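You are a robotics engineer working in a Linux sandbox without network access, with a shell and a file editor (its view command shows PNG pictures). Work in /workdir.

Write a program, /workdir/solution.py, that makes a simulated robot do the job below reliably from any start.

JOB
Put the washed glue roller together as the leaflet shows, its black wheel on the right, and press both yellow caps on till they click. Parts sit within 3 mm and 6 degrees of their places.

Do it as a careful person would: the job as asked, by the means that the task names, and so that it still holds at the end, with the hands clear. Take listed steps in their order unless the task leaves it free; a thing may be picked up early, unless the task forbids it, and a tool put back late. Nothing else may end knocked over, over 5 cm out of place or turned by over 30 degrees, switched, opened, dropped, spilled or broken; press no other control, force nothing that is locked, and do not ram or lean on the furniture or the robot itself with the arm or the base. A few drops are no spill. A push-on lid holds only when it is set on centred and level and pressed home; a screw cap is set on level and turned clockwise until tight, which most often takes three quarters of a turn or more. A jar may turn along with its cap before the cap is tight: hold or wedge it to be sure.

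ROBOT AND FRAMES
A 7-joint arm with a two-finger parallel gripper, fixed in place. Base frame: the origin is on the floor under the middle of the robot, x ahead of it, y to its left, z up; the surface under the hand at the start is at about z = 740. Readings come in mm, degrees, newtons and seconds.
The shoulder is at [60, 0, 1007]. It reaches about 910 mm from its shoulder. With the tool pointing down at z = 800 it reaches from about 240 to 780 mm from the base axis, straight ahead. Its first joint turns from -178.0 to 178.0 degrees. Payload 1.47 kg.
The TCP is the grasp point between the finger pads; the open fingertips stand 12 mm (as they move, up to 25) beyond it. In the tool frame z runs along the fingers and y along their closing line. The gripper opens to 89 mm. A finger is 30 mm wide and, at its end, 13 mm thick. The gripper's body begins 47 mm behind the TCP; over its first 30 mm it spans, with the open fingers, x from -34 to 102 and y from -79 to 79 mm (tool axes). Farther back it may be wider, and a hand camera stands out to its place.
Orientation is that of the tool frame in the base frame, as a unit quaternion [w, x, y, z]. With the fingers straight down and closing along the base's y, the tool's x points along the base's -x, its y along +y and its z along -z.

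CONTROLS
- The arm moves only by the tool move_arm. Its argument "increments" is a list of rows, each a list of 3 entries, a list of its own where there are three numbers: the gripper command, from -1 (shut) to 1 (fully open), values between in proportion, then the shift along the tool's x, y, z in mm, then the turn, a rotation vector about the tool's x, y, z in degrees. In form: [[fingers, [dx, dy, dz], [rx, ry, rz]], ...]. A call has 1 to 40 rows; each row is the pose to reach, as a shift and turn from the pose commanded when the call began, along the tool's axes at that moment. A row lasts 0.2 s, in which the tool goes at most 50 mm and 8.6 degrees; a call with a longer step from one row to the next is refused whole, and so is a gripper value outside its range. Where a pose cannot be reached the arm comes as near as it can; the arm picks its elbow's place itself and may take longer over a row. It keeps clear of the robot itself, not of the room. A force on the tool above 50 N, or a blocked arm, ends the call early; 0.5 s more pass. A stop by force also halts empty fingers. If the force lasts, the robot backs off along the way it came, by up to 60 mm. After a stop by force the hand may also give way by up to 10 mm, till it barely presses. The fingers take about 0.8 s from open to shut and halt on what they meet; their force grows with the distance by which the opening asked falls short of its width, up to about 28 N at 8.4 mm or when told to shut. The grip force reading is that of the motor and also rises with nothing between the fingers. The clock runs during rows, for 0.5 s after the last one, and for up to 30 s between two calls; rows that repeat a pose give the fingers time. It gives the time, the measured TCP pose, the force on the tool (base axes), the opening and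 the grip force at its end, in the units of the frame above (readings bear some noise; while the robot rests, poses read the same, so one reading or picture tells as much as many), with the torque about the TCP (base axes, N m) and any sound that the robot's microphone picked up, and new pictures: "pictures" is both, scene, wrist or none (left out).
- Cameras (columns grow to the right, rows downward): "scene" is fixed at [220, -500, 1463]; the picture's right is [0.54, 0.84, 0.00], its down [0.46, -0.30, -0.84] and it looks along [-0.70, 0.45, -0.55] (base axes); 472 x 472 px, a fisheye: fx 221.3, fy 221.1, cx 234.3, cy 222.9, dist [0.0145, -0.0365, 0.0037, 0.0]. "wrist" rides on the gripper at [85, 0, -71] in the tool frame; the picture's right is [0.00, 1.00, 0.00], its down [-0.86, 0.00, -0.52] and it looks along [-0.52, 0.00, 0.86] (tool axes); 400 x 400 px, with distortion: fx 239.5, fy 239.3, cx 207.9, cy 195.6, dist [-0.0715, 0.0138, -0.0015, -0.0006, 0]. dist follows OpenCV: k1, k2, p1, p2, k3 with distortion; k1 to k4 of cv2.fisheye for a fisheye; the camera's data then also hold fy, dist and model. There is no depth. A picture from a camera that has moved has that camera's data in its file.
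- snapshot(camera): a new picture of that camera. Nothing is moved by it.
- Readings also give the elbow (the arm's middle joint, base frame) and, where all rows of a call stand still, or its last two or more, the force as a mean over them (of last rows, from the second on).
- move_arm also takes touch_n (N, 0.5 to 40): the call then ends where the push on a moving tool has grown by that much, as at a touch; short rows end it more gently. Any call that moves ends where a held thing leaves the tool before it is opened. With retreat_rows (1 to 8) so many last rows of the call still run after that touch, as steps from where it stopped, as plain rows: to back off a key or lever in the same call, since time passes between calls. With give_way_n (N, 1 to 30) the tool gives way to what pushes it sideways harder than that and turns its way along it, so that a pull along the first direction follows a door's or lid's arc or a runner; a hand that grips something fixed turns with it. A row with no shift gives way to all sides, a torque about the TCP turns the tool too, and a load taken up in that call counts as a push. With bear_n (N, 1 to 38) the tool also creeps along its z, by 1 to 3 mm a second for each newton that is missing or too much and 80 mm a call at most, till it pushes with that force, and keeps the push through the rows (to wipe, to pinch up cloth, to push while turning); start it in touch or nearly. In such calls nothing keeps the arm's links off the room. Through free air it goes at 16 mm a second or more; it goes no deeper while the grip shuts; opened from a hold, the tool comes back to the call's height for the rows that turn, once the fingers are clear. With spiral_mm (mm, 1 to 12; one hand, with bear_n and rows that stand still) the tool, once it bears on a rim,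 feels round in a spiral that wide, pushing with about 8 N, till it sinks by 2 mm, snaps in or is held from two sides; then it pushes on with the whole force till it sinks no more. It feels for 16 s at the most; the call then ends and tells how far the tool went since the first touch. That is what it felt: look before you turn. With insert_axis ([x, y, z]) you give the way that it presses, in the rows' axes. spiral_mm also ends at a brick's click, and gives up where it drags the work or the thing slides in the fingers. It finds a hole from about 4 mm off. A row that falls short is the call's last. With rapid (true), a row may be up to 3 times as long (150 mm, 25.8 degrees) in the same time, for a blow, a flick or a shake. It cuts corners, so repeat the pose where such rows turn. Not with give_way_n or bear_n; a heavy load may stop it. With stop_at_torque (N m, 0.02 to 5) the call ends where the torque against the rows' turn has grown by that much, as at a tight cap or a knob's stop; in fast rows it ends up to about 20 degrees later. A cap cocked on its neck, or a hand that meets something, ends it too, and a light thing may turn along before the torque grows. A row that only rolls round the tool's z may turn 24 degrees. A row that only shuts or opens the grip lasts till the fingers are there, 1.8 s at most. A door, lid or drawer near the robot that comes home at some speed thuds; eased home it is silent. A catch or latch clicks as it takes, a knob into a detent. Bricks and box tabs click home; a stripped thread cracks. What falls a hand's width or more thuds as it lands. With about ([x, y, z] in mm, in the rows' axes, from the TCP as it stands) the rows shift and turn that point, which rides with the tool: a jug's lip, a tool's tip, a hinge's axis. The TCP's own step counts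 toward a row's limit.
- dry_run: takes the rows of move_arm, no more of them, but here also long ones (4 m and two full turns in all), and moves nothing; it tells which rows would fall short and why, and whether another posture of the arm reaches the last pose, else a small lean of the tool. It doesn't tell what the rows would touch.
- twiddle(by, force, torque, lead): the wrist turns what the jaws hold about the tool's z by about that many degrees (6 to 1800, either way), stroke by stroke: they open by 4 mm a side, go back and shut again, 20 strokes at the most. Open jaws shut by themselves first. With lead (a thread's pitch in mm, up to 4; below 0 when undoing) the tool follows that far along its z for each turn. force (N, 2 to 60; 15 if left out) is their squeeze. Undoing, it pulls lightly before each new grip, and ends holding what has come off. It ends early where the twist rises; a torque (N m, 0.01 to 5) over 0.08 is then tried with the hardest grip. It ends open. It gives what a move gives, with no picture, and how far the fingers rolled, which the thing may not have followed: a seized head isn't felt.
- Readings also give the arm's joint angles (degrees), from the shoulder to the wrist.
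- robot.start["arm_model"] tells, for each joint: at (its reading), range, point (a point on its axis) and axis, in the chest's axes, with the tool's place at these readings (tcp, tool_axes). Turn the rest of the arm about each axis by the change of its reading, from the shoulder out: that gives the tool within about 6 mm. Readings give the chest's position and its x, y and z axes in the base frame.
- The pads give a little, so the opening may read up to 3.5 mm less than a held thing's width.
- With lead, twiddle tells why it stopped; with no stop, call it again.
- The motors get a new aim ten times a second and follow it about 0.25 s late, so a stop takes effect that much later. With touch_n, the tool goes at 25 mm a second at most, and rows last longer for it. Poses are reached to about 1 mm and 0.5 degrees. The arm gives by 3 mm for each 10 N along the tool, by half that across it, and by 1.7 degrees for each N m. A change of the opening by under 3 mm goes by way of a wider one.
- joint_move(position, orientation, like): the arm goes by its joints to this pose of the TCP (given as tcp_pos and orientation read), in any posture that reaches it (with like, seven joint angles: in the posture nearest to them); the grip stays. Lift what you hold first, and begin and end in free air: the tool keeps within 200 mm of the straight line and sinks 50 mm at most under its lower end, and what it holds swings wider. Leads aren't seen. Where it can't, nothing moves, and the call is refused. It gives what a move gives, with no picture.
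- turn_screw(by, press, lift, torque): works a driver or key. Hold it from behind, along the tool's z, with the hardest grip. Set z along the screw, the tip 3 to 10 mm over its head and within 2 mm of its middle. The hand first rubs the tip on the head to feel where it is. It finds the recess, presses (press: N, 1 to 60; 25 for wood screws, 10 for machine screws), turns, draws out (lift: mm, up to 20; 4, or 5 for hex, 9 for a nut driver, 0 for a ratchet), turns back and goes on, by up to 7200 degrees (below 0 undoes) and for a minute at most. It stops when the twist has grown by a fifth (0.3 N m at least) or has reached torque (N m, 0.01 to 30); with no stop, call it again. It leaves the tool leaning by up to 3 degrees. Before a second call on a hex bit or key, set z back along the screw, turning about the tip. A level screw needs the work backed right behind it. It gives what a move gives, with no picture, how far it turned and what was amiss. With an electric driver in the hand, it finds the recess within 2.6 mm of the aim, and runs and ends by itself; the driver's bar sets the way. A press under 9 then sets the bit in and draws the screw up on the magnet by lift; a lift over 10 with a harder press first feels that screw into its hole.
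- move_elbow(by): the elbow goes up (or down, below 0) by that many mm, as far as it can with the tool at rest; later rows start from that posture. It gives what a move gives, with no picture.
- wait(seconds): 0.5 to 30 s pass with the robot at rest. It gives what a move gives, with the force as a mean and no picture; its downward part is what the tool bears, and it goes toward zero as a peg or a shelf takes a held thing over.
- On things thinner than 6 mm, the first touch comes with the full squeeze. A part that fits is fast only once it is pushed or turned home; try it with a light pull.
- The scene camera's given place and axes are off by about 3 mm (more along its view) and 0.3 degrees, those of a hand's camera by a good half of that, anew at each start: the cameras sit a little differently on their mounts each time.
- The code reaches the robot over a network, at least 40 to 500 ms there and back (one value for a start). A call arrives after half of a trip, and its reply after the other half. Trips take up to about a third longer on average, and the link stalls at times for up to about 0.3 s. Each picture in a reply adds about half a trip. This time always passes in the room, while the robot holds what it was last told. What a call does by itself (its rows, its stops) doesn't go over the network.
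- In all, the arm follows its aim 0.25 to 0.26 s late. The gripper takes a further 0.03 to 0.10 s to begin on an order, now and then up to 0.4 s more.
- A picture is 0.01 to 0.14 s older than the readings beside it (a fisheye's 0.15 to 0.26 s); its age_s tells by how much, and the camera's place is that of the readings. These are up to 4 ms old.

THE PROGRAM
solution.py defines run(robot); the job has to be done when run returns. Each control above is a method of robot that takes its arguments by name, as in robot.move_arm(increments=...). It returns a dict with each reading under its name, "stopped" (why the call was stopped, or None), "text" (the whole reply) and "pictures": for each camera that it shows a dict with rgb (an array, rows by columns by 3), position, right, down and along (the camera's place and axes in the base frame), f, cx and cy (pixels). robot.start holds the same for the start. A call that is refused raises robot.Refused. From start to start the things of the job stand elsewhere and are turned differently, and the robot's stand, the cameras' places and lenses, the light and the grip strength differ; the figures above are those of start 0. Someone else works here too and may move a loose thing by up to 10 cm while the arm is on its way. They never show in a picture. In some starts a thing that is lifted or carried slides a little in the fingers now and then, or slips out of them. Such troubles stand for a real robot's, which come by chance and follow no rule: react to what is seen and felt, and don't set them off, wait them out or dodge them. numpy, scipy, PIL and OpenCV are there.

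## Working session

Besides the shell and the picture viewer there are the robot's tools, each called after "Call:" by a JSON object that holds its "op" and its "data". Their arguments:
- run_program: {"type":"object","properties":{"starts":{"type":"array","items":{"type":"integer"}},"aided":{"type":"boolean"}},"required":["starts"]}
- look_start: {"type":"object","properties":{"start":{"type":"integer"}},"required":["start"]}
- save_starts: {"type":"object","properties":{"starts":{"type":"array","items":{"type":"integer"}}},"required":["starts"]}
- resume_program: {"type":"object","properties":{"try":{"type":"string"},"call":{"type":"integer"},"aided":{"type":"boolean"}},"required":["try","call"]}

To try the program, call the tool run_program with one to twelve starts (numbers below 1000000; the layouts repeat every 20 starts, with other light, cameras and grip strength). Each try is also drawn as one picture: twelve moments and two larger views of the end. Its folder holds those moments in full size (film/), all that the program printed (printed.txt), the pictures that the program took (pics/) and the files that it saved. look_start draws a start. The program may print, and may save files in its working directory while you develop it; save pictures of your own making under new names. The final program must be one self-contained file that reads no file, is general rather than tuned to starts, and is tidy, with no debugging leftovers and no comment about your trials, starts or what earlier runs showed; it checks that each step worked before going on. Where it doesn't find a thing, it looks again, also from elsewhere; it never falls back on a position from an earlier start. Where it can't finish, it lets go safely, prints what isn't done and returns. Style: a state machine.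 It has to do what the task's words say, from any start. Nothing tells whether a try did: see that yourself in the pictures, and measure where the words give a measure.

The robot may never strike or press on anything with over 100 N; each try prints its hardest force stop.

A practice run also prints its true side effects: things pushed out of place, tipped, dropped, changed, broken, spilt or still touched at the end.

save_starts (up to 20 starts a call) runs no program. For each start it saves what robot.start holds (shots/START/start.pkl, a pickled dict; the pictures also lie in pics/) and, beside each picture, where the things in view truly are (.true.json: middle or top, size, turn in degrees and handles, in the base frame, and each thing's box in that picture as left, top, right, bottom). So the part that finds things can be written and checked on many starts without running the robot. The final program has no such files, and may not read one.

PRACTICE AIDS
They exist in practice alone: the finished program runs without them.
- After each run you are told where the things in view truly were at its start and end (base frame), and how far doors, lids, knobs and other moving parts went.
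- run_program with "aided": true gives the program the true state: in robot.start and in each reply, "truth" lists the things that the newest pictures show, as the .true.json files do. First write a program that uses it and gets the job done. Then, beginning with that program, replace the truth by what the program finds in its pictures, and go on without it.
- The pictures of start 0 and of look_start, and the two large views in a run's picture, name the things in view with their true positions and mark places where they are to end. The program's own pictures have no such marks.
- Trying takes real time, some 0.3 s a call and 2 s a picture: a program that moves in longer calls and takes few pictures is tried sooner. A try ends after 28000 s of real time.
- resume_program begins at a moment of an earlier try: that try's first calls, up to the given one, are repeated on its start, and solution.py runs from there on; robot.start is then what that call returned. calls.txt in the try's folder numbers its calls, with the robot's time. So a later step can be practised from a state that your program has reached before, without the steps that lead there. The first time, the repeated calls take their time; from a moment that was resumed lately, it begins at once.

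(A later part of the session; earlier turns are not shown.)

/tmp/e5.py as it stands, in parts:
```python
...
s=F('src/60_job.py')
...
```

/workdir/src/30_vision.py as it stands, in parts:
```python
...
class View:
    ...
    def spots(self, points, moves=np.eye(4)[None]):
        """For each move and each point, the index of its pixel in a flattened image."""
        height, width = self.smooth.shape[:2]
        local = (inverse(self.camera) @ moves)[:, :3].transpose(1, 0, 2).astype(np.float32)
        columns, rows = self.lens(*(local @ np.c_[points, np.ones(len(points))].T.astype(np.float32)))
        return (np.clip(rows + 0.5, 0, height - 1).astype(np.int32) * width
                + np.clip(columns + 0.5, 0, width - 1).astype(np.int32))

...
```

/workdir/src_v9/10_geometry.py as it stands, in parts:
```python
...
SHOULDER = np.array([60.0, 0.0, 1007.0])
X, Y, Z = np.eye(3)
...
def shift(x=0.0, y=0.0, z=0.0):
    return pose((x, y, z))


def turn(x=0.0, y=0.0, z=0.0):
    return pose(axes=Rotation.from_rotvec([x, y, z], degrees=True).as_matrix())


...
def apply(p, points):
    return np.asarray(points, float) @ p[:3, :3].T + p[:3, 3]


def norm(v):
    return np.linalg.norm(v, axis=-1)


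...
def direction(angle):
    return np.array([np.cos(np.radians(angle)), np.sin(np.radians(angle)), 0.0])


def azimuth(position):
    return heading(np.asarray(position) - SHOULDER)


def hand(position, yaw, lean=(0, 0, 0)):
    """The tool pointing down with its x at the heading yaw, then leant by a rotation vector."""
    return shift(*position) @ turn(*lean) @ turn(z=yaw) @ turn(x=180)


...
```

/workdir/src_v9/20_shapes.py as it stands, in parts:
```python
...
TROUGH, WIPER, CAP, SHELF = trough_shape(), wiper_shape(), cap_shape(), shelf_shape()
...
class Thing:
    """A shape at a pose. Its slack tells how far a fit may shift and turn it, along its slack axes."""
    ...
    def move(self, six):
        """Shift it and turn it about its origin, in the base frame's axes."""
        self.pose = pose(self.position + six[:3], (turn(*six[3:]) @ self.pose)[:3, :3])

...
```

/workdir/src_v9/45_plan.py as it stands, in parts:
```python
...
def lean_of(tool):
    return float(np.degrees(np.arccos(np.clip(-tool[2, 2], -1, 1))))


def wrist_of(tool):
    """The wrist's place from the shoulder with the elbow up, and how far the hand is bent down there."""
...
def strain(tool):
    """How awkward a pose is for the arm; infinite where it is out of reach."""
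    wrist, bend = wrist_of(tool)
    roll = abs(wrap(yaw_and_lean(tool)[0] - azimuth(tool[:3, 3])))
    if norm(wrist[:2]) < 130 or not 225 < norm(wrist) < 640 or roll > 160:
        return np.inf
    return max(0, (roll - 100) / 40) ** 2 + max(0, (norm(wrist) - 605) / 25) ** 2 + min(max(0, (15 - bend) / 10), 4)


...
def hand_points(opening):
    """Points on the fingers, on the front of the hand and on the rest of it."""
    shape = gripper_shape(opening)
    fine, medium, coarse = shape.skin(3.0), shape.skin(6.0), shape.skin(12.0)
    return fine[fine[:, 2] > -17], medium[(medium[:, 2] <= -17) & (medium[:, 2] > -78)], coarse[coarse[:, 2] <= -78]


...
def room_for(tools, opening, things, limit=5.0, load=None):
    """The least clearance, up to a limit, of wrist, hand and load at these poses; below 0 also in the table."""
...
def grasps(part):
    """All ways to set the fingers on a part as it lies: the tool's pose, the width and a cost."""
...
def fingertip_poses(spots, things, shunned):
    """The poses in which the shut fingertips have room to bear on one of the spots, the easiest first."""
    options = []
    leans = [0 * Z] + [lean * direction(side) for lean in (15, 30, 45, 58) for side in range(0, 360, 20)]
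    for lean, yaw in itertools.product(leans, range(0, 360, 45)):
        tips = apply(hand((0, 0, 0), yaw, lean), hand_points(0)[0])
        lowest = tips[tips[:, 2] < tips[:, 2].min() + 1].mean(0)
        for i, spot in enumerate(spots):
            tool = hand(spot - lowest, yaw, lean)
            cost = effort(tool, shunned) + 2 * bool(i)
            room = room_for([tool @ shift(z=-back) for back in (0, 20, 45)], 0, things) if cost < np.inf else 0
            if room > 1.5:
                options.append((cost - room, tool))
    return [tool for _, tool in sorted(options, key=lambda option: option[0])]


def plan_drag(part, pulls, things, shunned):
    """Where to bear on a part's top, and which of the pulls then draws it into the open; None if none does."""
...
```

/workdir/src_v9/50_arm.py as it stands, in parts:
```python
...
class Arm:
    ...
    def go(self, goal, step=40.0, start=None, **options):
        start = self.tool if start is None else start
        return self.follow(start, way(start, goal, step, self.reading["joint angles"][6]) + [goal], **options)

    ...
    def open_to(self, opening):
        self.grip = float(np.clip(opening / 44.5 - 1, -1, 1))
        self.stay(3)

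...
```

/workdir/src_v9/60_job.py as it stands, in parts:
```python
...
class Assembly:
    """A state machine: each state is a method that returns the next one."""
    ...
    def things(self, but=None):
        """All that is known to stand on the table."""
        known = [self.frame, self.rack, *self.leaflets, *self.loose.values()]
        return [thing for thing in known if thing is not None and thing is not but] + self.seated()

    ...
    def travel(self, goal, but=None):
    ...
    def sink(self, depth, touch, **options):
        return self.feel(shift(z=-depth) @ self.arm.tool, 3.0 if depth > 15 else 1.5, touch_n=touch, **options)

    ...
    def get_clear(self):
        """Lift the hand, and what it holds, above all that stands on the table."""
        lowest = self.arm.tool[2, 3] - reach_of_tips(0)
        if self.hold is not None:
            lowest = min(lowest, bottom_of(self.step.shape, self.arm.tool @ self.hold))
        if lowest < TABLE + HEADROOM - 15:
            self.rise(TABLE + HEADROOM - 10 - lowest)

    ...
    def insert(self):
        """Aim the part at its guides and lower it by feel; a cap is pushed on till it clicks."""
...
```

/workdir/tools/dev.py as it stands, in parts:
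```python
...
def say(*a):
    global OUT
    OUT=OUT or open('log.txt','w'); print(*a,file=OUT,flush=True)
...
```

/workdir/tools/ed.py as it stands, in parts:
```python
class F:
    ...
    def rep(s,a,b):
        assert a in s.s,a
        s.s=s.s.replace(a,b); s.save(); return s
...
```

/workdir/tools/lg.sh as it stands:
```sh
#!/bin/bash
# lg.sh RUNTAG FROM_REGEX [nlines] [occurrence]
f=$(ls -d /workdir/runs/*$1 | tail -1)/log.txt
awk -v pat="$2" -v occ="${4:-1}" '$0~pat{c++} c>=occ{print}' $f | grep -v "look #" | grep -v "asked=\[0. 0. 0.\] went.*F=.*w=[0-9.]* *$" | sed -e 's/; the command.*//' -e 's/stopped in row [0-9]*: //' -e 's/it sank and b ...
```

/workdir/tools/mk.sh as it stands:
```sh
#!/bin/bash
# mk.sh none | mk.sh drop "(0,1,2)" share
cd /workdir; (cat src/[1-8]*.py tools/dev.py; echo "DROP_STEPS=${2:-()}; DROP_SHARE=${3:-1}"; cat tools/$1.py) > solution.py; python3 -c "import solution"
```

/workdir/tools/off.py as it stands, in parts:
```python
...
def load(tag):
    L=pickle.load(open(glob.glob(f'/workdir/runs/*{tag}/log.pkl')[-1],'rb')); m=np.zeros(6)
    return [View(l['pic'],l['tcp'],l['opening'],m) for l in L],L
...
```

Call:
{"op": "run_program", "data": {"starts": [1100,1103,1105,1106,1112,1116,1118,1119], "aided": true}}

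```text
start 1100: the program ran to its end; ended at 485 s after 302 calls; force stops 0; side effects: none; picture: runs/059_start1100/film.png
truly, at the start (base frame, mm): roller frame middle [237.0, 458.0, 793.0], turned -79.0 degrees; glue trough middle [17.0, 522.0, 754.0], turned -16.0 degrees; glue wiper middle [451.0, 324.0, 774.0], turned -45.0 degrees; brass roller middle [348.0, 208.0, 778.0], turned -45.0 degrees; rubber roller middle [399.0, 271.0, 774.0], turned -45.0 degrees; feed shelf middle [104.0, 681.0, 745.0], turned 80.0 degrees; bearing cap middle [209.0, 727.0, 750.0], turned -132.0 degrees; bearing cap middle [219.0, 644.0, 750.0], turned 38.0 degrees
truly, at the end (base frame, mm): roller frame middle [237.0, 458.0, 793.0], turned -79.0 degrees; glue trough middle [249.0, 463.0, 766.0], turned -79.0 degrees; glue wiper middle [274.0, 465.0, 814.0], turned -80.0 degrees; brass roller middle [253.0, 452.0, 796.0], turned -79.0 degrees; rubber roller middle [251.0, 461.0, 828.0], turned 101.0 degrees; feed shelf middle [195.0, 451.0, 811.0], turned 101.0 degrees; bearing cap middle [264.0, 390.0, 849.0], turned 101.0 degrees; bearing cap middle [237.0, 532.0, 849.0], turned -80.0 degrees; roller leaflet middle [485.0, 595.0, 873.0], turned -45.0 degrees
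The glue roller is put together.

start 1103: the program ran to its end; ended at 564 s after 299 calls; force stops 0; side effects: none; picture: runs/059_start1103/film.png
truly, at the start (base frame, mm): roller frame middle [357.0, 379.0, 793.0], turned 147.0 degrees; glue trough middle [234.0, 505.0, 754.0], turned -137.0 degrees; glue wiper middle [593.0, 324.0, 774.0], turned -45.0 degrees; brass roller middle [490.0, 208.0, 778.0], turned -45.0 degrees; rubber roller middle [540.0, 271.0, 774.0], turned -45.0 degrees; feed shelf middle [484.0, 478.0, 745.0], turned -39.0 degrees; bearing cap middle [201.0, 598.0, 750.0], turned 2.0 degrees; bearing cap middle [353.0, 550.0, 750.0], turned 27.0 degrees
truly, at the end (base frame, mm): roller frame middle [357.0, 379.0, 793.0], turned 147.0 degrees; glue trough middle [351.0, 367.0, 766.0], turned 147.0 degrees; glue wiper middle [336.0, 348.0, 814.0], turned -33.0 degrees; brass roller middle [342.0, 373.0, 796.0], turned 147.0 degrees; rubber roller middle [349.0, 368.0, 828.0], turned 147.0 degrees; feed shelf middle [380.0, 415.0, 811.0], turned -33.0 degrees; bearing cap middle [410.0, 329.0, 849.0], turned -33.0 degrees; bearing cap middle [289.0, 407.0, 849.0], turned 147.0 degrees; roller leaflet middle [570.0, 652.0, 873.0], turned -36.0 degrees
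right cap: it is not where it was
The glue roller is put together.

start 1105: the program ran to its end; ended at 565 s after 329 calls; force stops 0; side effects: none; picture: runs/059_start1105/film.png
truly, at the start (base frame, mm): roller frame middle [389.0, -26.0, 793.0], turned -97.0 degrees; glue trough middle [336.0, 273.0, 754.0], turned 69.0 degrees; glue wiper middle [498.0, -240.0, 774.0], turned -90.0 degrees; brass roller middle [344.0, -249.0, 778.0], turned -90.0 degrees; rubber roller middle [424.0, -240.0, 774.0], turned -90.0 degrees; feed shelf middle [507.0, 288.0, 745.0], turned -85.0 degrees; bearing cap middle [439.0, 217.0, 750.0], turned -69.0 degrees; bearing cap middle [467.0, 143.0, 750.0], turned -132.0 degrees; roller leaflet middle [686.0, 55.0, 873.0], turned -93.0 degrees
truly, at the end (base frame, mm): roller frame middle [389.0, -26.0, 793.0], turned -97.0 degrees; glue trough middle [402.0, -28.0, 766.0], turned -97.0 degrees; glue wiper middle [427.0, -30.0, 814.0], turned -97.0 degrees; brass roller middle [401.0, -37.0, 796.0], turned -97.0 degrees; rubber roller middle [402.0, -27.0, 828.0], turned 83.0 degrees; feed shelf middle [346.0, -21.0, 811.0], turned 83.0 degrees; bearing cap middle [411.0, 44.0, 849.0], turned -97.0 degrees; bearing cap middle [393.0, -99.0, 849.0], turned -97.0 degrees; roller leaflet middle [686.0, 55.0, 873.0], turned -93.0 degrees
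right cap: it is not where it was
shelf: it slipped out of the fingers
The glue roller is put together.

start 1106: the program ran to its end; ended at 565 s after 290 calls; force stops 0; side effects: none; picture: runs/059_start1106/film.png
truly, at the start (base frame, mm): roller frame middle [522.0, 122.0, 793.0], turned -2.0 degrees; glue trough middle [471.0, 378.0, 754.0], turned -77.0 degrees; glue wiper middle [606.0, -87.0, 774.0], turned -92.0 degrees; brass roller middle [494.0, -99.0, 778.0], turned -90.0 degrees; rubber roller middle [574.0, -90.0, 774.0], turned -90.0 degrees; feed shelf middle [604.0, 416.0, 745.0], turned -102.0 degrees; bearing cap middle [755.0, 434.0, 750.0], turned -49.0 degrees; bearing cap middle [571.0, 254.0, 750.0], turned 128.0 degrees; letter w block middle [484.0, -409.0, 757.0], turned -88.0 degrees; letter o block middle [548.0, -409.0, 757.0], turned -90.0 degrees
truly, at the end (base frame, mm): roller frame middle [522.0, 122.0, 793.0], turned -2.0 degrees; glue trough middle [522.0, 136.0, 766.0], turned 178.0 degrees; glue wiper middle [524.0, 160.0, 814.0], turned -2.0 degrees; brass roller middle [532.0, 136.0, 796.0], turned -2.0 degrees; rubber roller middle [523.0, 135.0, 828.0], turned -2.0 degrees; feed shelf middle [604.0, 416.0, 745.0], turned -102.0 degrees; bearing cap middle [847.0, 425.0, 750.0], turned -62.0 degrees; roller leaflet middle [858.0, 89.0, 873.0], turned -83.0 degrees
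rubber roller: it slipped out of the fingers
right cap: it is not where it was
right cap: the hand has no room to grip it
right cap: the hand has no room to grip it
right cap: the hand has no room to grip it
right cap: the hand has no room to grip it
right cap: the hand has no room to grip it
right cap: the hand has no room to grip it
right cap: the hand has no room to grip it
right cap: the hand has no room to grip it
right cap: the hand has no room to grip it
right cap: the hand has no room to grip it
right cap: the hand has no room to grip it
Not done: right cap, left cap, shelf

start 1112: the program ran to its end; ended at 581 s after 284 calls; force stops 0; side effects: none; picture: runs/059_start1112/film.png
truly, at the start (base frame, mm): roller frame middle [437.0, 76.0, 793.0], turned -34.0 degrees; glue trough middle [332.0, 374.0, 754.0], turned -48.0 degrees; glue wiper middle [498.0, -140.0, 774.0], turned -90.0 degrees; brass roller middle [344.0, -149.0, 778.0], turned -90.0 degrees; rubber roller middle [424.0, -140.0, 774.0], turned -90.0 degrees; feed shelf middle [480.0, 369.0, 745.0], turned 75.0 degrees; bearing cap middle [688.0, 289.0, 750.0], turned 104.0 degrees; bearing cap middle [502.0, 241.0, 750.0], turned 176.0 degrees; roller leaflet middle [679.0, -39.0, 873.0], turned -85.0 degrees
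truly, at the end (base frame, mm): roller frame middle [437.0, 76.0, 793.0], turned -34.0 degrees; glue trough middle [445.0, 88.0, 766.0], turned 145.0 degrees; glue wiper middle [458.0, 108.0, 814.0], turned -34.0 degrees; brass roller middle [452.0, 82.0, 796.0], turned -34.0 degrees; rubber roller middle [445.0, 88.0, 828.0], turned -34.0 degrees; feed shelf middle [413.0, 42.0, 811.0], turned -35.0 degrees; bearing cap middle [504.0, 47.0, 849.0], turned 146.0 degrees; bearing cap middle [385.0, 128.0, 849.0], turned 146.0 degrees; roller leaflet middle [679.0, -39.0, 873.0], turned -85.0 degrees
The glue roller is put together.

start 1116: the program ran to its end; ended at 499 s after 270 calls; force stops 0; side effects: none; picture: runs/059_start1116/film.png
truly, at the start (base frame, mm): roller frame middle [251.0, 364.0, 793.0], turned 57.0 degrees; glue trough middle [112.0, 511.0, 754.0], turned 173.0 degrees; glue wiper middle [486.0, 288.0, 774.0], turned -45.0 degrees; brass roller middle [384.0, 173.0, 778.0], turned -45.0 degrees; rubber roller middle [434.0, 236.0, 774.0], turned -45.0 degrees; feed shelf middle [12.0, 600.0, 745.0], turned -166.0 degrees; bearing cap middle [223.0, 553.0, 750.0], turned -131.0 degrees; bearing cap middle [278.0, 545.0, 750.0], turned 116.0 degrees
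truly, at the end (base frame, mm): roller frame middle [251.0, 364.0, 793.0], turned 57.0 degrees; glue trough middle [239.0, 371.0, 766.0], turned -122.0 degrees; glue wiper middle [219.0, 385.0, 814.0], turned 57.0 degrees; brass roller middle [244.0, 379.0, 796.0], turned 58.0 degrees; rubber roller middle [239.0, 371.0, 828.0], turned 57.0 degrees; feed shelf middle [286.0, 342.0, 811.0], turned 58.0 degrees; bearing cap middle [201.0, 311.0, 849.0], turned 58.0 degrees; bearing cap middle [278.0, 432.0, 849.0], turned -122.0 degrees
The glue roller is put together.

start 1118: the program ran to its end; ended at 524 s after 308 calls; force stops 0; side effects: none; picture: runs/059_start1118/film.png
truly, at the start (base frame, mm): roller frame middle [407.0, 120.0, 793.0], turned -13.0 degrees; glue trough middle [327.0, 352.0, 754.0], turned -65.0 degrees; glue wiper middle [498.0, -90.0, 774.0], turned -90.0 degrees; brass roller middle [344.0, -99.0, 778.0], turned -90.0 degrees; rubber roller middle [424.0, -90.0, 774.0], turned -90.0 degrees; feed shelf middle [470.0, 304.0, 745.0], turned 89.0 degrees; bearing cap middle [459.0, 445.0, 750.0], turned 116.0 degrees; bearing cap middle [533.0, 337.0, 750.0], turned 71.0 degrees; roller leaflet middle [717.0, 208.0, 873.0], turned -102.0 degrees
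truly, at the end (base frame, mm): roller frame middle [407.0, 120.0, 793.0], turned -13.0 degrees; glue trough middle [408.0, 134.0, 766.0], turned 167.0 degrees; glue wiper middle [416.0, 157.0, 814.0], turned -13.0 degrees; brass roller middle [419.0, 131.0, 796.0], turned -13.0 degrees; rubber roller middle [410.0, 133.0, 828.0], turned -13.0 degrees; feed shelf middle [397.0, 79.0, 811.0], turned -13.0 degrees; bearing cap middle [480.0, 117.0, 849.0], turned 167.0 degrees; bearing cap middle [340.0, 150.0, 849.0], turned 166.0 degrees; roller leaflet middle [717.0, 208.0, 873.0], turned -102.0 degrees
rubber roller: it slipped out of the fingers
The glue roller is put together.

start 1119: the program ran to its end; ended at 470 s after 262 calls; force stops 0; side effects: none; picture: runs/059_start1119/film.png
truly, at the start (base frame, mm): roller frame middle [258.0, 352.0, 793.0], turned -112.0 degrees; glue trough middle [-13.0, 523.0, 754.0], turned 168.0 degrees; glue wiper middle [473.0, 281.0, 774.0], turned -48.0 degrees; brass roller middle [384.0, 173.0, 778.0], turned -45.0 degrees; rubber roller middle [434.0, 236.0, 774.0], turned -45.0 degrees; feed shelf middle [66.0, 606.0, 745.0], turned -52.0 degrees; bearing cap middle [159.0, 609.0, 750.0], turned -72.0 degrees; bearing cap middle [203.0, 583.0, 750.0], turned 90.0 degrees
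truly, at the end (base frame, mm): roller frame middle [258.0, 352.0, 793.0], turned -112.0 degrees; glue trough middle [270.0, 347.0, 766.0], turned 68.0 degrees; glue wiper middle [293.0, 337.0, 814.0], turned -112.0 degrees; brass roller middle [267.0, 339.0, 796.0], turned -112.0 degrees; rubber roller middle [270.0, 346.0, 828.0], turned 68.0 degrees; feed shelf middle [218.0, 368.0, 811.0], turned -112.0 degrees; bearing cap middle [243.0, 280.0, 849.0], turned -112.0 degrees; bearing cap middle [298.0, 413.0, 849.0], turned -112.0 degrees
The glue roller is put together.
```

```bash
cd /workdir && tools/lg.sh 059_start1106 "== locate .right cap" 42; for r in 1103 1105; do tools/lg.sh 059_start$r "== locate .right cap" 40 | grep -E "inspect|!!|search" | head -5; done
```

```text
== locate [right cap] t=414.5 cpu=69 mem=370
 inspect #67 [756.2 432.9 750.9] up=[0. -0.08 1.] sup=0.97 cr=0.88 cl=0.70 x=0.93 TRUE ([755.0, 434.0, 750.0], 0)
== choose_grasp [right cap] t=426.2 cpu=70 mem=370
 misfit 354.6 mm 45.6 deg [161.9 299.9 -97.7]
 plan w=20+20 lean=30/25 drop=0 cost=5.0 staging=False at=[753. 429. 776.] goalup=[-0. -0. 1.]
== pick [right cap] t=426.2 cpu=71 mem=370
 fit yellow [68] moved=[0. 0. 0. -0. -0. 0.] sup=0.00/61 cr=0.00 cl=0.01 x=0.00
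!! Trouble(it is not where it was)
== recover [right cap] t=433.9 cpu=71 mem=370
 mv t=437.7 {give_way_n: 3, touch_n: 20} asked=[-0. -0. 55.9] went=[0.5 -0.3 57.4] F=[0.3, 0.9, -1.1] w=39.9 
== locate [right cap] t=437.7 cpu=71 mem=370
 inspect #70 [756.2 432.9 750.9] up=[1. -0.08 -0.] sup=0.00 cr=0.00 cl=0.02 x=0.00 TRUE ([847.0, 425.0, 750.0], 0)
== hunt [right cap] t=449.3 cpu=71 mem=370
 fit yellow [69, 70] moved=[0. 0. 0. 0. 0. 0.] sup=0.00/0 cr=0.00 cl=0.00 x=0.00
 fit yellow [69, 70] moved=[0. 0. 0. 0. 0. 0.] sup=0.00/0 cr=0.00 cl=0.00 x=0.00
 search yellow -> [847. 424.9 749.7] up=[-0. -0. 1.] sup=0.92 cr=0.83 cl=0.55 x=0.88 0s
 inspect #72 [847.1 425.1 749.8] up=[-0. -0. 1.] sup=0.88 cr=0.83 cl=0.58 x=0.71 TRUE ([847.0, 425.0, 750.0], 0)
== review [right cap] t=458.9 cpu=73 mem=370
== choose_grasp [right cap] t=458.9 cpu=73 mem=370
 misfit 398.8 mm 59.4 deg [252.8 292.2 -98.8]
== drag [right cap] t=458.9 cpu=73 mem=370
!! Trouble(the hand has no room to grip it)
== recover [right cap] t=458.9 cpu=75 mem=370
== hunt [right cap] t=458.9 cpu=75 mem=370
 fit yellow [69, 70, 71, 72] moved=[0. 0. 0. 0. 0. 0.] sup=0.00/0 cr=0.00 cl=0.00 x=0.00
 fit yellow [69, 70, 71, 72] moved=[0. 0. 0. 0. 0. 0.] sup=0.00/0 cr=0.00 cl=0.00 x=0.00
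 search yellow -> [846.9 425. 749.7] up=[-0. 0. 1.] sup=0.91 cr=0.84 cl=0.59 x=0.81 1s
 inspect #74 [847.1 424.9 749.9] up=[-0.01 -0. 1.] sup=0.93 cr=0.86 cl=0.61 x=0.82 TRUE ([847.0, 425.0, 750.0], 0)
== review [right cap] t=470.5 cpu=77 mem=370
== choose_grasp [right cap] t=470.5 cpu=77 mem=370
 misfit 398.7 mm 59.7 deg [252.8 292. -98.8]
== drag [right cap] t=470.5 cpu=78 mem=370
!! Trouble(the hand has no room to grip it)
== recover [right cap] t=470.5 cpu=80 mem=370
== locate [right cap] t=470.5 cpu=80 mem=370
 inspect #76 [847. 424.6 749.9] up=[-0. -0. 1.] sup=0.90 cr=0.82 cl=0.63 x=0.67 TRUE ([847.0, 425.0, 750.0], 0)
== review [right cap] t=481.8 cpu=81 mem=370
== choose_grasp [right cap] t=481.8 cpu=81 mem=370
 misfit 398.3 mm 59.0 deg [252.7 291.6 -98.8]
== drag [right cap] t=481.8 cpu=81 mem=370
!! Trouble(the hand has no room to grip it)
== recover [right cap] t=481.8 cpu=82 mem=370
 inspect #56 [353.8 550. 749.8] up=[0. 0. 1.] sup=0.91 cr=0.81 cl=0.59 x=0.94 TRUE ([353.0, 550.0, 750.0], 0)
!! Trouble(it is not where it was)
 inspect #60 [352.4 547. 749.8] up=[-1. 0. 0.] sup=0.00 cr=0.00 cl=0.03 x=0.01 TRUE ([386.0, 606.0, 750.0], 0)
 search yellow -> [386. 606.2 749.5] up=[0. 0. 1.] sup=0.86 cr=0.80 cl=0.54 x=0.90 0s
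 inspect #62 [386. 606.2 749.9] up=[0.01 0. 1.] sup=0.90 cr=0.83 cl=0.60 x=0.95 TRUE ([386.0, 606.0, 750.0], 0)
 inspect #54 [466.2 143.5 749.8] up=[0. 0. 1.] sup=0.87 cr=0.82 cl=0.54 x=0.90 TRUE ([467.0, 143.0, 750.0], 0)
!! Trouble(it is not where it was)
 inspect #58 [460.1 144. 749.8] up=[-1. -0.01 0.] sup=0.01 cr=0.00 cl=0.03 x=0.01 TRUE ([439.0, 217.0, 750.0], 0)
 search yellow -> [551.6 174.3 749.8] up=[-0. -0. 1.] sup=0.87 cr=0.78 cl=0.55 x=0.84 0s
 inspect #60 [551.3 174.5 749.8] up=[0. 0. 1.] sup=0.85 cr=0.77 cl=0.52 x=0.88 TRUE ([552.0, 174.0, 750.0], 0)
```

View /workdir/runs/059_start1106/film.png

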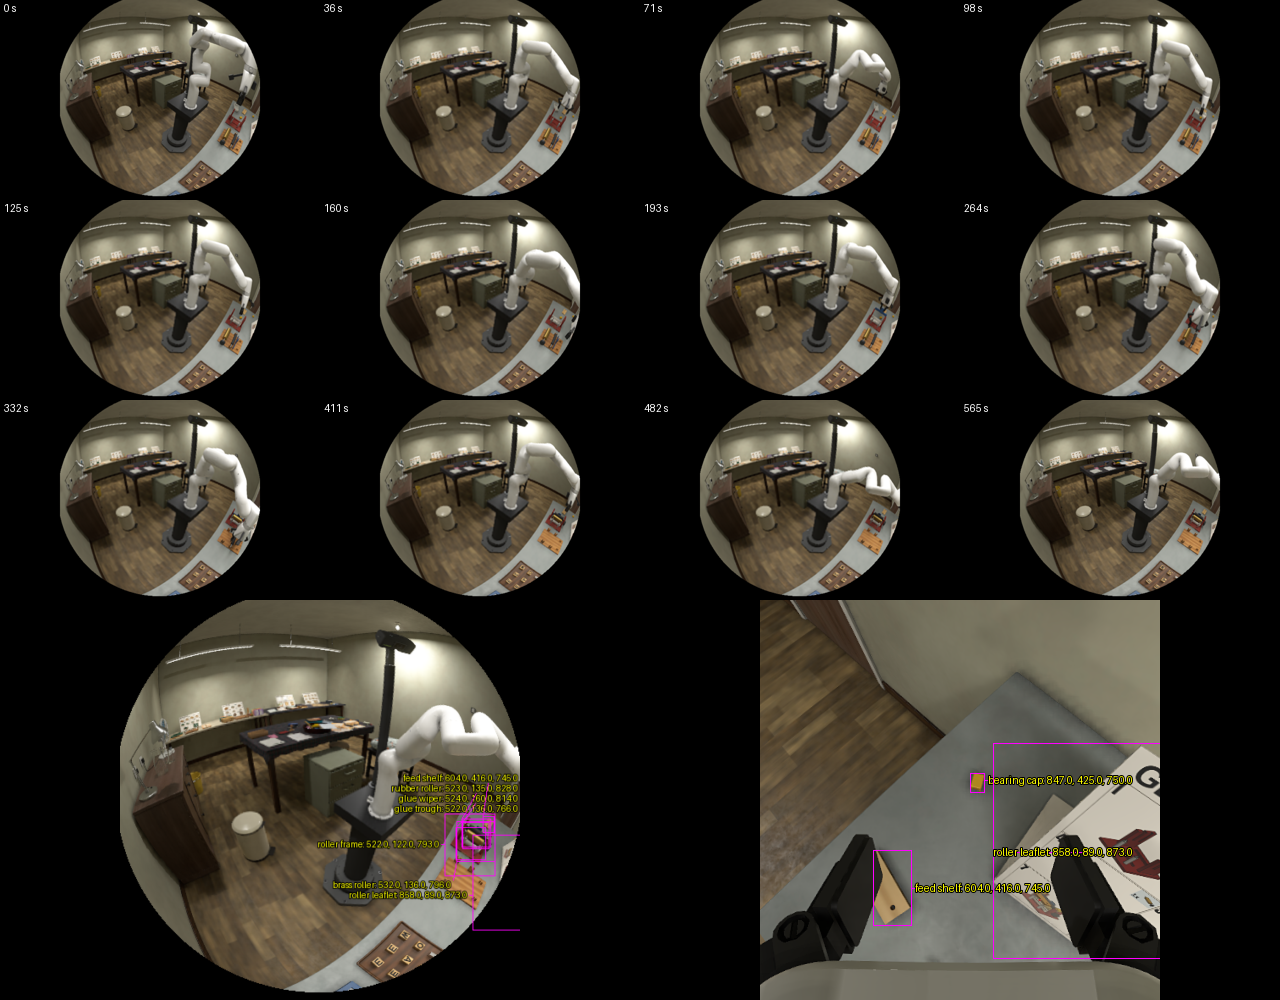

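```bash
cd /workdir && export OMP_NUM_THREADS=1 OPENBLAS_NUM_THREADS=1 && grep -n "def hand\b" -A8 src/10_geometry.py; grep -n "def reach_of_tips" -A5 src/*.py; grep -nE "^(1[0-9][0-9]|2[0-9][0-9]) (41[0-9]|42[0-9]|43[0-9]|45[0-9])\." runs/059_start1106/calls.txt | tr '\n' ';'; cat > /tmp/r.py <<'E'
exec(open('/workdir/tools/off.py').read())
import pickle
st=pickle.load(open('shots/2106/start.pkl','rb'))
print([ (j['range']) for j in (st['arm_model']['joints'] if isinstance(st['arm_model'],dict) else st['arm_model'])])
part=Thing(CAP,shift(847,425,749.7)@turn(z=-62))
az=azimuth(part.position); top=part.position+9.4*Z
for name,spot in (('mid',top),('near',top-6*direction(az))):
  for yaw in (0,45,90,135,180):
    res=[]
    for lean in (45,52,58,64,70):
        l=lean*direction(az+90)
        best=1e9
        for sg in (1,-1):
            tips=apply(hand((0,0,0),az+yaw,sg*l),hand_points(0)[0]); low=tips[tips[:,2]<tips[:,2].min()+1].mean(0)
            t=hand(spot-low,az+yaw,sg*l); 
            if norm(wrist_of(t)[0])<best: best=norm(wrist_of(t)[0]); room=room_for([t],0,[]); b=wrist_of(t)[1]
        res.append((round(best),round(room),round(b)))
    print(name,yaw,res)
g=sorted([(norm(wrist_of(t)[0]),lean_of(t),w,c,room_for([t],w+9,[])) for t,w,c in grasps(part)])[:8]
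print(np.array(g))
E
python3 /tmp/r.py
```

```text
81:def hand(position, yaw, lean=(0, 0, 0)):
82-    """The tool pointing down with its x at the heading yaw, then leant by a rotation vector."""
83-    return shift(*position) @ turn(*lean) @ turn(z=yaw) @ turn(x=180)
84-
85-
86-def yaw_and_lean(tool):
87-    along = tool[:3, 2]
88-    axis = np.cross(-Z, along)
89-    lean = unit(axis) * np.degrees(np.arctan2(norm(axis), -along[2]))
src/20_shapes.py:317:def reach_of_tips(opening):
src/20_shapes.py-318-    """How far the fingertips stand beyond the TCP."""
src/20_shapes.py-319-    return float(np.interp(opening, (0, 25, 44, 58, 71, 89), (25, 25, 23.7, 21, 17.8, 12.2)))
src/20_shapes.py-320-
src/20_shapes.py-321-
src/20_shapes.py-322-@functools.cache
197:197 410.8 s move_arm;198:198 411.0 s snapshot;199:199 414.5 s move_arm;200:200 414.7 s snapshot;201:201 420.1 s move_arm;202:202 421.4 s move_arm;203:203 421.6 s snapshot;204:204 422.9 s move_arm;205:205 425.0 s move_arm;206:206 426.2 s move_arm;207:207 426.4 s snapshot;208:208 429.4 s move_arm;209:209 430.7 s move_arm;210:210 432.5 s move_arm;211:211 433.9 s move_arm;212:212 434.1 s snapshot;213:213 437.7 s move_arm;214:214 438.9 s move_arm;223:223 451.6 s move_arm;224:224 454.3 s move_arm;225:225 455.4 s move_arm;226:226 455.7 s snapshot;227:227 456.9 s move_arm;228:228 458.9 s move_arm;229:229 459.2 s snapshot;Traceback (most recent call last):
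  File "/tmp/r.py", line 4, in <module>
    print([ (j['range']) for j in (st['arm_model']['joints'] if isinstance(st['arm_model'],dict) else st['arm_model'])])
                                                                           ~~^^^^^^^^^^^^^
KeyError: 'arm_model'
```

```bash
cd /workdir && export OMP_NUM_THREADS=1 OPENBLAS_NUM_THREADS=1 && sed -i '3,4d' /tmp/r.py && python3 /tmp/r.py; sed -n 322,345p src/20_shapes.py
```

```text
mid 0 [(666, 5, 24), (655, 5, 14), (650, 5, 5), (650, 5, -3), (653, 5, -12)]
mid 45 [(669, 5, 24), (657, 5, 14), (652, 5, 6), (651, 5, -3), (653, 5, -11)]
mid 90 [(665, 5, 24), (654, 5, 14), (650, 5, 5), (649, 5, -3), (653, 5, -12)]
mid 135 [(669, 5, 24), (657, 5, 14), (652, -32, 6), (651, -236, -3), (653, -434, -11)]
mid 180 [(666, 5, 24), (655, -153, 14), (650, -388, 5), (650, -614, -3), (653, -829, -12)]
near 0 [(660, 5, 24), (649, 5, 14), (644, 5, -1), (644, 5, -10), (648, 5, -15)]
near 45 [(663, 5, 24), (652, 5, 14), (646, 5, 1), (645, 5, -9), (648, 5, -15)]
near 90 [(659, 5, 24), (648, 5, 12), (644, 5, -1), (644, 5, -10), (648, 5, -15)]
near 135 [(663, 5, 24), (652, 5, 14), (646, -32, 1), (645, -236, -9), (648, -434, -15)]
near 180 [(660, 5, 24), (649, -153, 14), (644, -388, -1), (644, -614, -10), (648, -829, -15)]
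[[ 656.97   60.     20.      1.   -672.17]
 [ 656.97   60.     20.      1.      5.  ]
 [ 658.35   53.     20.      1.   -400.87]
 [ 658.35   53.     20.      1.      5.  ]
 [ 658.96   60.     20.      0.   -732.17]
 [ 658.96   60.     20.      0.      5.  ]
 [ 659.58   53.     20.      0.   -460.87]
 [ 659.58   53.     20.      0.      5.  ]]
@functools.cache
def gripper_shape(opening, as_seen=False):
    """The hand in the tool frame: all that may collide, or only what hides things from its camera."""
    s = Shape()
    gap, tip = opening / 2, reach_of_tips(opening)
    for side in (1, -1):
        s.box((-15, gap * side, tip - 45), (15, (gap + (9 if as_seen else 13)) * side, tip))
        s.box((-15, gap * side, tip - 45), (15, (gap + 13) * side, tip - 16))
        s.box((-18, gap * side, tip - 54), (18, (gap + 23) * side, tip - 39))
        s.box((-18, gap * side, -77), (18, max(gap + 35, 50) * side, tip - 52))
    if not as_seen:
        s.box((-22, -52, -130), (22, 52, -44))
        s.box((-35, -40, -130), (33, 40, -44))
        s.box((33, -21, -130), (106, 21, -48))
        s.box((-67, -22, -126), (-35, 22, -75))
        s.rod((0, 0, 0), 2, -310, -130, 60)
    return s


FRAME, RACK, LEAFLET = frame_shape(), rack_shape(), leaflet_shape()
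TROUGH, WIPER, CAP, SHELF = trough_shape(), wiper_shape(), cap_shape(), shelf_shape()
BRASS, RUBBER = roller_shape("brass", 19.9, 30, wheel=True), roller_shape("black", 11.9, 26, wheel=False)
PLATES = {FRAME: 12.0, RACK: 8.0}       # the heights of their base plates
```

```bash
cd /workdir && export OMP_NUM_THREADS=1 OPENBLAS_NUM_THREADS=1 && cat > /tmp/e.py <<'E'
import sys; sys.path.insert(0,'tools')
from ed import F
f=F('src/45_plan.py')
f.rep("not 225 < norm(wrist) < 640","not 225 < norm(wrist) < 646")
f.rep('''    leans = [0 * Z] + [lean * direction(side) for lean in (15, 30, 45, 58) for side in range(0, 360, 20)]
''','''    sides = azimuth(spots[0]) + np.arange(-90, 270, 20)
    leans = [0 * Z] + [lean * direction(side) for lean in (15, 30, 45, 58) for side in sides]
''')
E
python3 /tmp/e.py; cat tools/skip.py; tools/mk.sh skip "(4,)" 1
```

```text
# ---- practice only: do only the listed steps
_ts=Assembly.take_stock
def _t(self):
    r=_ts(self)
    if not self.done:
        self.done=[s for k,s in enumerate(STEPS) if k not in DROP_STEPS]
        self.seated=lambda: [Thing(s.shape,self.seat(s)) for k,s in enumerate(STEPS) if k in DROP_STEPS and s in self.done]
    return r
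Assembly.take_stock=_t
```

Call:
{"op": "resume_program", "data": {"try": "059_start1106", "call": 228, "aided": true}}

```text
start 1106: the program ran to its end; ended at 570 s after 52 calls; force stops 0; side effects: none; picture: runs/060_start1106/film.png
truly, at the start (base frame, mm): roller frame middle [522.0, 122.0, 793.0], turned -2.0 degrees; glue trough middle [471.0, 378.0, 754.0], turned -77.0 degrees; glue wiper middle [606.0, -87.0, 774.0], turned -92.0 degrees; brass roller middle [494.0, -99.0, 778.0], turned -90.0 degrees; rubber roller middle [574.0, -90.0, 774.0], turned -90.0 degrees; feed shelf middle [604.0, 416.0, 745.0], turned -102.0 degrees; bearing cap middle [755.0, 434.0, 750.0], turned -49.0 degrees; bearing cap middle [571.0, 254.0, 750.0], turned 128.0 degrees; letter w block middle [484.0, -409.0, 757.0], turned -88.0 degrees; letter o block middle [548.0, -409.0, 757.0], turned -90.0 degrees
truly, at the end (base frame, mm): roller frame middle [522.0, 122.0, 793.0], turned -2.0 degrees; glue trough middle [523.0, 136.0, 766.0], turned 177.0 degrees; glue wiper middle [524.0, 160.0, 814.0], turned -2.0 degrees; brass roller middle [533.0, 135.0, 796.0], turned -2.0 degrees; rubber roller middle [521.0, -105.0, 760.0], turned -93.0 degrees; feed shelf middle [604.0, 416.0, 745.0], turned -102.0 degrees; bearing cap middle [755.0, 434.0, 750.0], turned -49.0 degrees; bearing cap middle [595.0, 133.0, 849.0], turned 178.0 degrees; roller leaflet middle [858.0, 89.0, 873.0], turned -83.0 degrees
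The glue roller is put together.
```

```bash
cd /workdir && export OMP_NUM_THREADS=1 OPENBLAS_NUM_THREADS=1 && cat tools/skip.py > tools/far.py && cat >> tools/far.py <<'E'

# ---- practice only: push the far cap out to the limit of reach first
_cg=Assembly.choose_grasp
PUSHES=[0]
def _g(self):
    part=self.loose[self.step]
    far=norm(part.position-SHOULDER)
    if PUSHES[0]<5 and far<DROP_SHARE-3:
        PUSHES[0]+=1
        out=direction(azimuth(part.position)+4)
        for length in np.arange(min(60,(DROP_SHARE-far)/0.96),2,-3):
            d=plan_drag(part,[length*out],self.things(but=part),[])
            if d: break
        if d:
            tool,pull=d; say('  PUSH OUT',round(far),pull.round())
            self.arm.open_to(0); self.travel(shift(z=6)@tool@shift(z=-45)); self.move(shift(z=6)@tool,5.0,touch_n=3); self.sink(14,2)
            self.arm.go(shift(*pull)@self.arm.tool,3.0,bear_n=4,insert_axis=(-Z@tool[:3,:3]).tolist())
            self.loose[self.step]=Thing(part.shape,shift(*pull)@part.pose); self.get_clear()
            return self.locate
    if PUSHES[0]<9: print('cap pushed out to',round(far))
    PUSHES[0]=9
    return _cg(self)
_g.__name__='choose_grasp'
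Assembly.choose_grasp=_g
_t2=Assembly.take_stock
def _t3(self):
    r=_t2(self)
    caps=[s for s in self.loose if s.shape is CAP]
    if len(caps)==2 and not PUSHES[0]:
        a,b=sorted((self.loose[s] for s in caps),key=lambda t:-norm(t.position-SHOULDER)); self.loose[caps[0]],self.loose[caps[1]]=a,b
    return r
Assembly.take_stock=_t3
E
tools/mk.sh far "(4,)" 930
```

```text
(no output)
```

Call:
{"op": "run_program", "data": {"starts": [1106,1126,1111,1110], "aided": true}}

```text
start 1106: the program ran to its end; ended at 344 s after 156 calls; force stops 0; side effects: none; picture: runs/061_start1106/film.png
truly, at the start (base frame, mm): roller frame middle [522.0, 122.0, 793.0], turned -2.0 degrees; glue trough middle [471.0, 378.0, 754.0], turned -77.0 degrees; glue wiper middle [606.0, -87.0, 774.0], turned -92.0 degrees; brass roller middle [494.0, -99.0, 778.0], turned -90.0 degrees; rubber roller middle [574.0, -90.0, 774.0], turned -90.0 degrees; feed shelf middle [604.0, 416.0, 745.0], turned -102.0 degrees; bearing cap middle [755.0, 434.0, 750.0], turned -49.0 degrees; bearing cap middle [571.0, 254.0, 750.0], turned 128.0 degrees; letter w block middle [484.0, -409.0, 757.0], turned -88.0 degrees; letter o block middle [548.0, -409.0, 757.0], turned -90.0 degrees
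truly, at the end (base frame, mm): roller frame middle [522.0, 122.0, 793.0], turned -2.0 degrees; glue trough middle [471.0, 378.0, 754.0], turned -77.0 degrees; glue wiper middle [606.0, -87.0, 774.0], turned -92.0 degrees; brass roller middle [494.0, -99.0, 778.0], turned -90.0 degrees; rubber roller middle [574.0, -90.0, 774.0], turned -90.0 degrees; feed shelf middle [604.0, 416.0, 745.0], turned -102.0 degrees; bearing cap middle [789.0, 398.0, 750.0], turned -45.0 degrees; bearing cap middle [571.0, 254.0, 750.0], turned 128.0 degrees; roller leaflet middle [858.0, 89.0, 873.0], turned -83.0 degrees
right cap: a pose is out of reach
cap pushed out to 921
right cap: it had to be drawn into the open
right cap: a pose is out of reach
right cap: a pose is out of reach
right cap: a pose is out of reach
right cap: a pose is out of reach
right cap: a pose is out of reach
right cap: a pose is out of reach
right cap: a pose is out of reach
right cap: a pose is out of reach
right cap: a pose is out of reach
right cap: a pose is out of reach
Not done: right cap

start 1126: the program ran to its end; ended at 280 s after 137 calls; force stops 0; side effects: none; picture: runs/061_start1126/film.png
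truly, at the start (base frame, mm): roller frame middle [522.0, 122.0, 793.0], turned -2.0 degrees; glue trough middle [471.0, 378.0, 754.0], turned -77.0 degrees; glue wiper middle [606.0, -87.0, 774.0], turned -92.0 degrees; brass roller middle [494.0, -99.0, 778.0], turned -90.0 degrees; rubber roller middle [574.0, -90.0, 774.0], turned -90.0 degrees; feed shelf middle [604.0, 416.0, 745.0], turned -102.0 degrees; bearing cap middle [755.0, 434.0, 750.0], turned -49.0 degrees; bearing cap middle [571.0, 254.0, 750.0], turned 128.0 degrees
truly, at the end (base frame, mm): roller frame middle [522.0, 122.0, 793.0], turned -2.0 degrees; glue trough middle [471.0, 378.0, 754.0], turned -77.0 degrees; glue wiper middle [606.0, -87.0, 774.0], turned -92.0 degrees; brass roller middle [494.0, -99.0, 778.0], turned -90.0 degrees; rubber roller middle [574.0, -90.0, 774.0], turned -90.0 degrees; feed shelf middle [604.0, 416.0, 745.0], turned -102.0 degrees; bearing cap middle [595.0, 133.0, 849.0], turned 178.0 degrees; bearing cap middle [571.0, 254.0, 750.0], turned 128.0 degrees; roller leaflet middle [858.0, 89.0, 873.0], turned -83.0 degrees
right cap: the hand met something on its way
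right cap: the hand met something on its way
right cap: the hand met something on its way
cap pushed out to 912
The glue roller is put together.

start 1111: the program ran to its end; ended at 325 s after 183 calls; force stops 0; side effects: none; picture: runs/061_start1111/film.png
truly, at the start (base frame, mm): roller frame middle [359.0, 425.0, 793.0], turned 41.0 degrees; glue trough middle [177.0, 544.0, 754.0], turned -61.0 degrees; glue wiper middle [578.0, 308.0, 774.0], turned -48.0 degrees; brass roller middle [490.0, 208.0, 778.0], turned -45.0 degrees; rubber roller middle [540.0, 271.0, 774.0], turned -45.0 degrees; feed shelf middle [238.0, 670.0, 745.0], turned -115.0 degrees; bearing cap middle [384.0, 738.0, 750.0], turned -120.0 degrees; bearing cap middle [315.0, 557.0, 750.0], turned -127.0 degrees
truly, at the end (base frame, mm): roller frame middle [360.0, 418.0, 793.0], turned 39.0 degrees; glue trough middle [177.0, 544.0, 754.0], turned -61.0 degrees; glue wiper middle [578.0, 308.0, 774.0], turned -48.0 degrees; brass roller middle [490.0, 208.0, 778.0], turned -45.0 degrees; rubber roller middle [540.0, 271.0, 774.0], turned -45.0 degrees; feed shelf middle [238.0, 670.0, 745.0], turned -115.0 degrees; bearing cap middle [407.0, 474.0, 849.0], turned 39.0 degrees; bearing cap middle [315.0, 557.0, 750.0], turned -127.0 degrees; roller leaflet middle [609.0, 589.0, 873.0], turned -40.0 degrees
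cap pushed out to 928
right cap: it had to be drawn into the open
right cap: it had to be drawn into the open
The glue roller is put together.

start 1110: the program ran to its end; ended at 347 s after 150 calls; force stops 0; side effects: none; picture: runs/061_start1110/film.png
truly, at the start (base frame, mm): roller frame middle [285.0, 324.0, 793.0], turned 158.0 degrees; glue trough middle [92.0, 450.0, 754.0], turned 113.0 degrees; glue wiper middle [557.0, 218.0, 774.0], turned -45.0 degrees; brass roller middle [454.0, 102.0, 778.0], turned -45.0 degrees; rubber roller middle [505.0, 165.0, 774.0], turned -45.0 degrees; feed shelf middle [174.0, 556.0, 745.0], turned -161.0 degrees; bearing cap middle [317.0, 711.0, 750.0], turned -81.0 degrees; bearing cap middle [314.0, 504.0, 750.0], turned 27.0 degrees
truly, at the end (base frame, mm): roller frame middle [285.0, 324.0, 793.0], turned 159.0 degrees; glue trough middle [92.0, 450.0, 754.0], turned 113.0 degrees; glue wiper middle [557.0, 218.0, 774.0], turned -45.0 degrees; brass roller middle [454.0, 102.0, 778.0], turned -45.0 degrees; rubber roller middle [505.0, 165.0, 774.0], turned -45.0 degrees; feed shelf middle [174.0, 556.0, 745.0], turned -161.0 degrees; bearing cap middle [213.0, 338.0, 849.0], turned 158.0 degrees; bearing cap middle [314.0, 504.0, 750.0], turned 27.0 degrees
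cap pushed out to 919
right cap: the hand has no room to grip it
right cap: it had to be drawn into the open
right cap: it had to be drawn into the open
The glue roller is put together.
```

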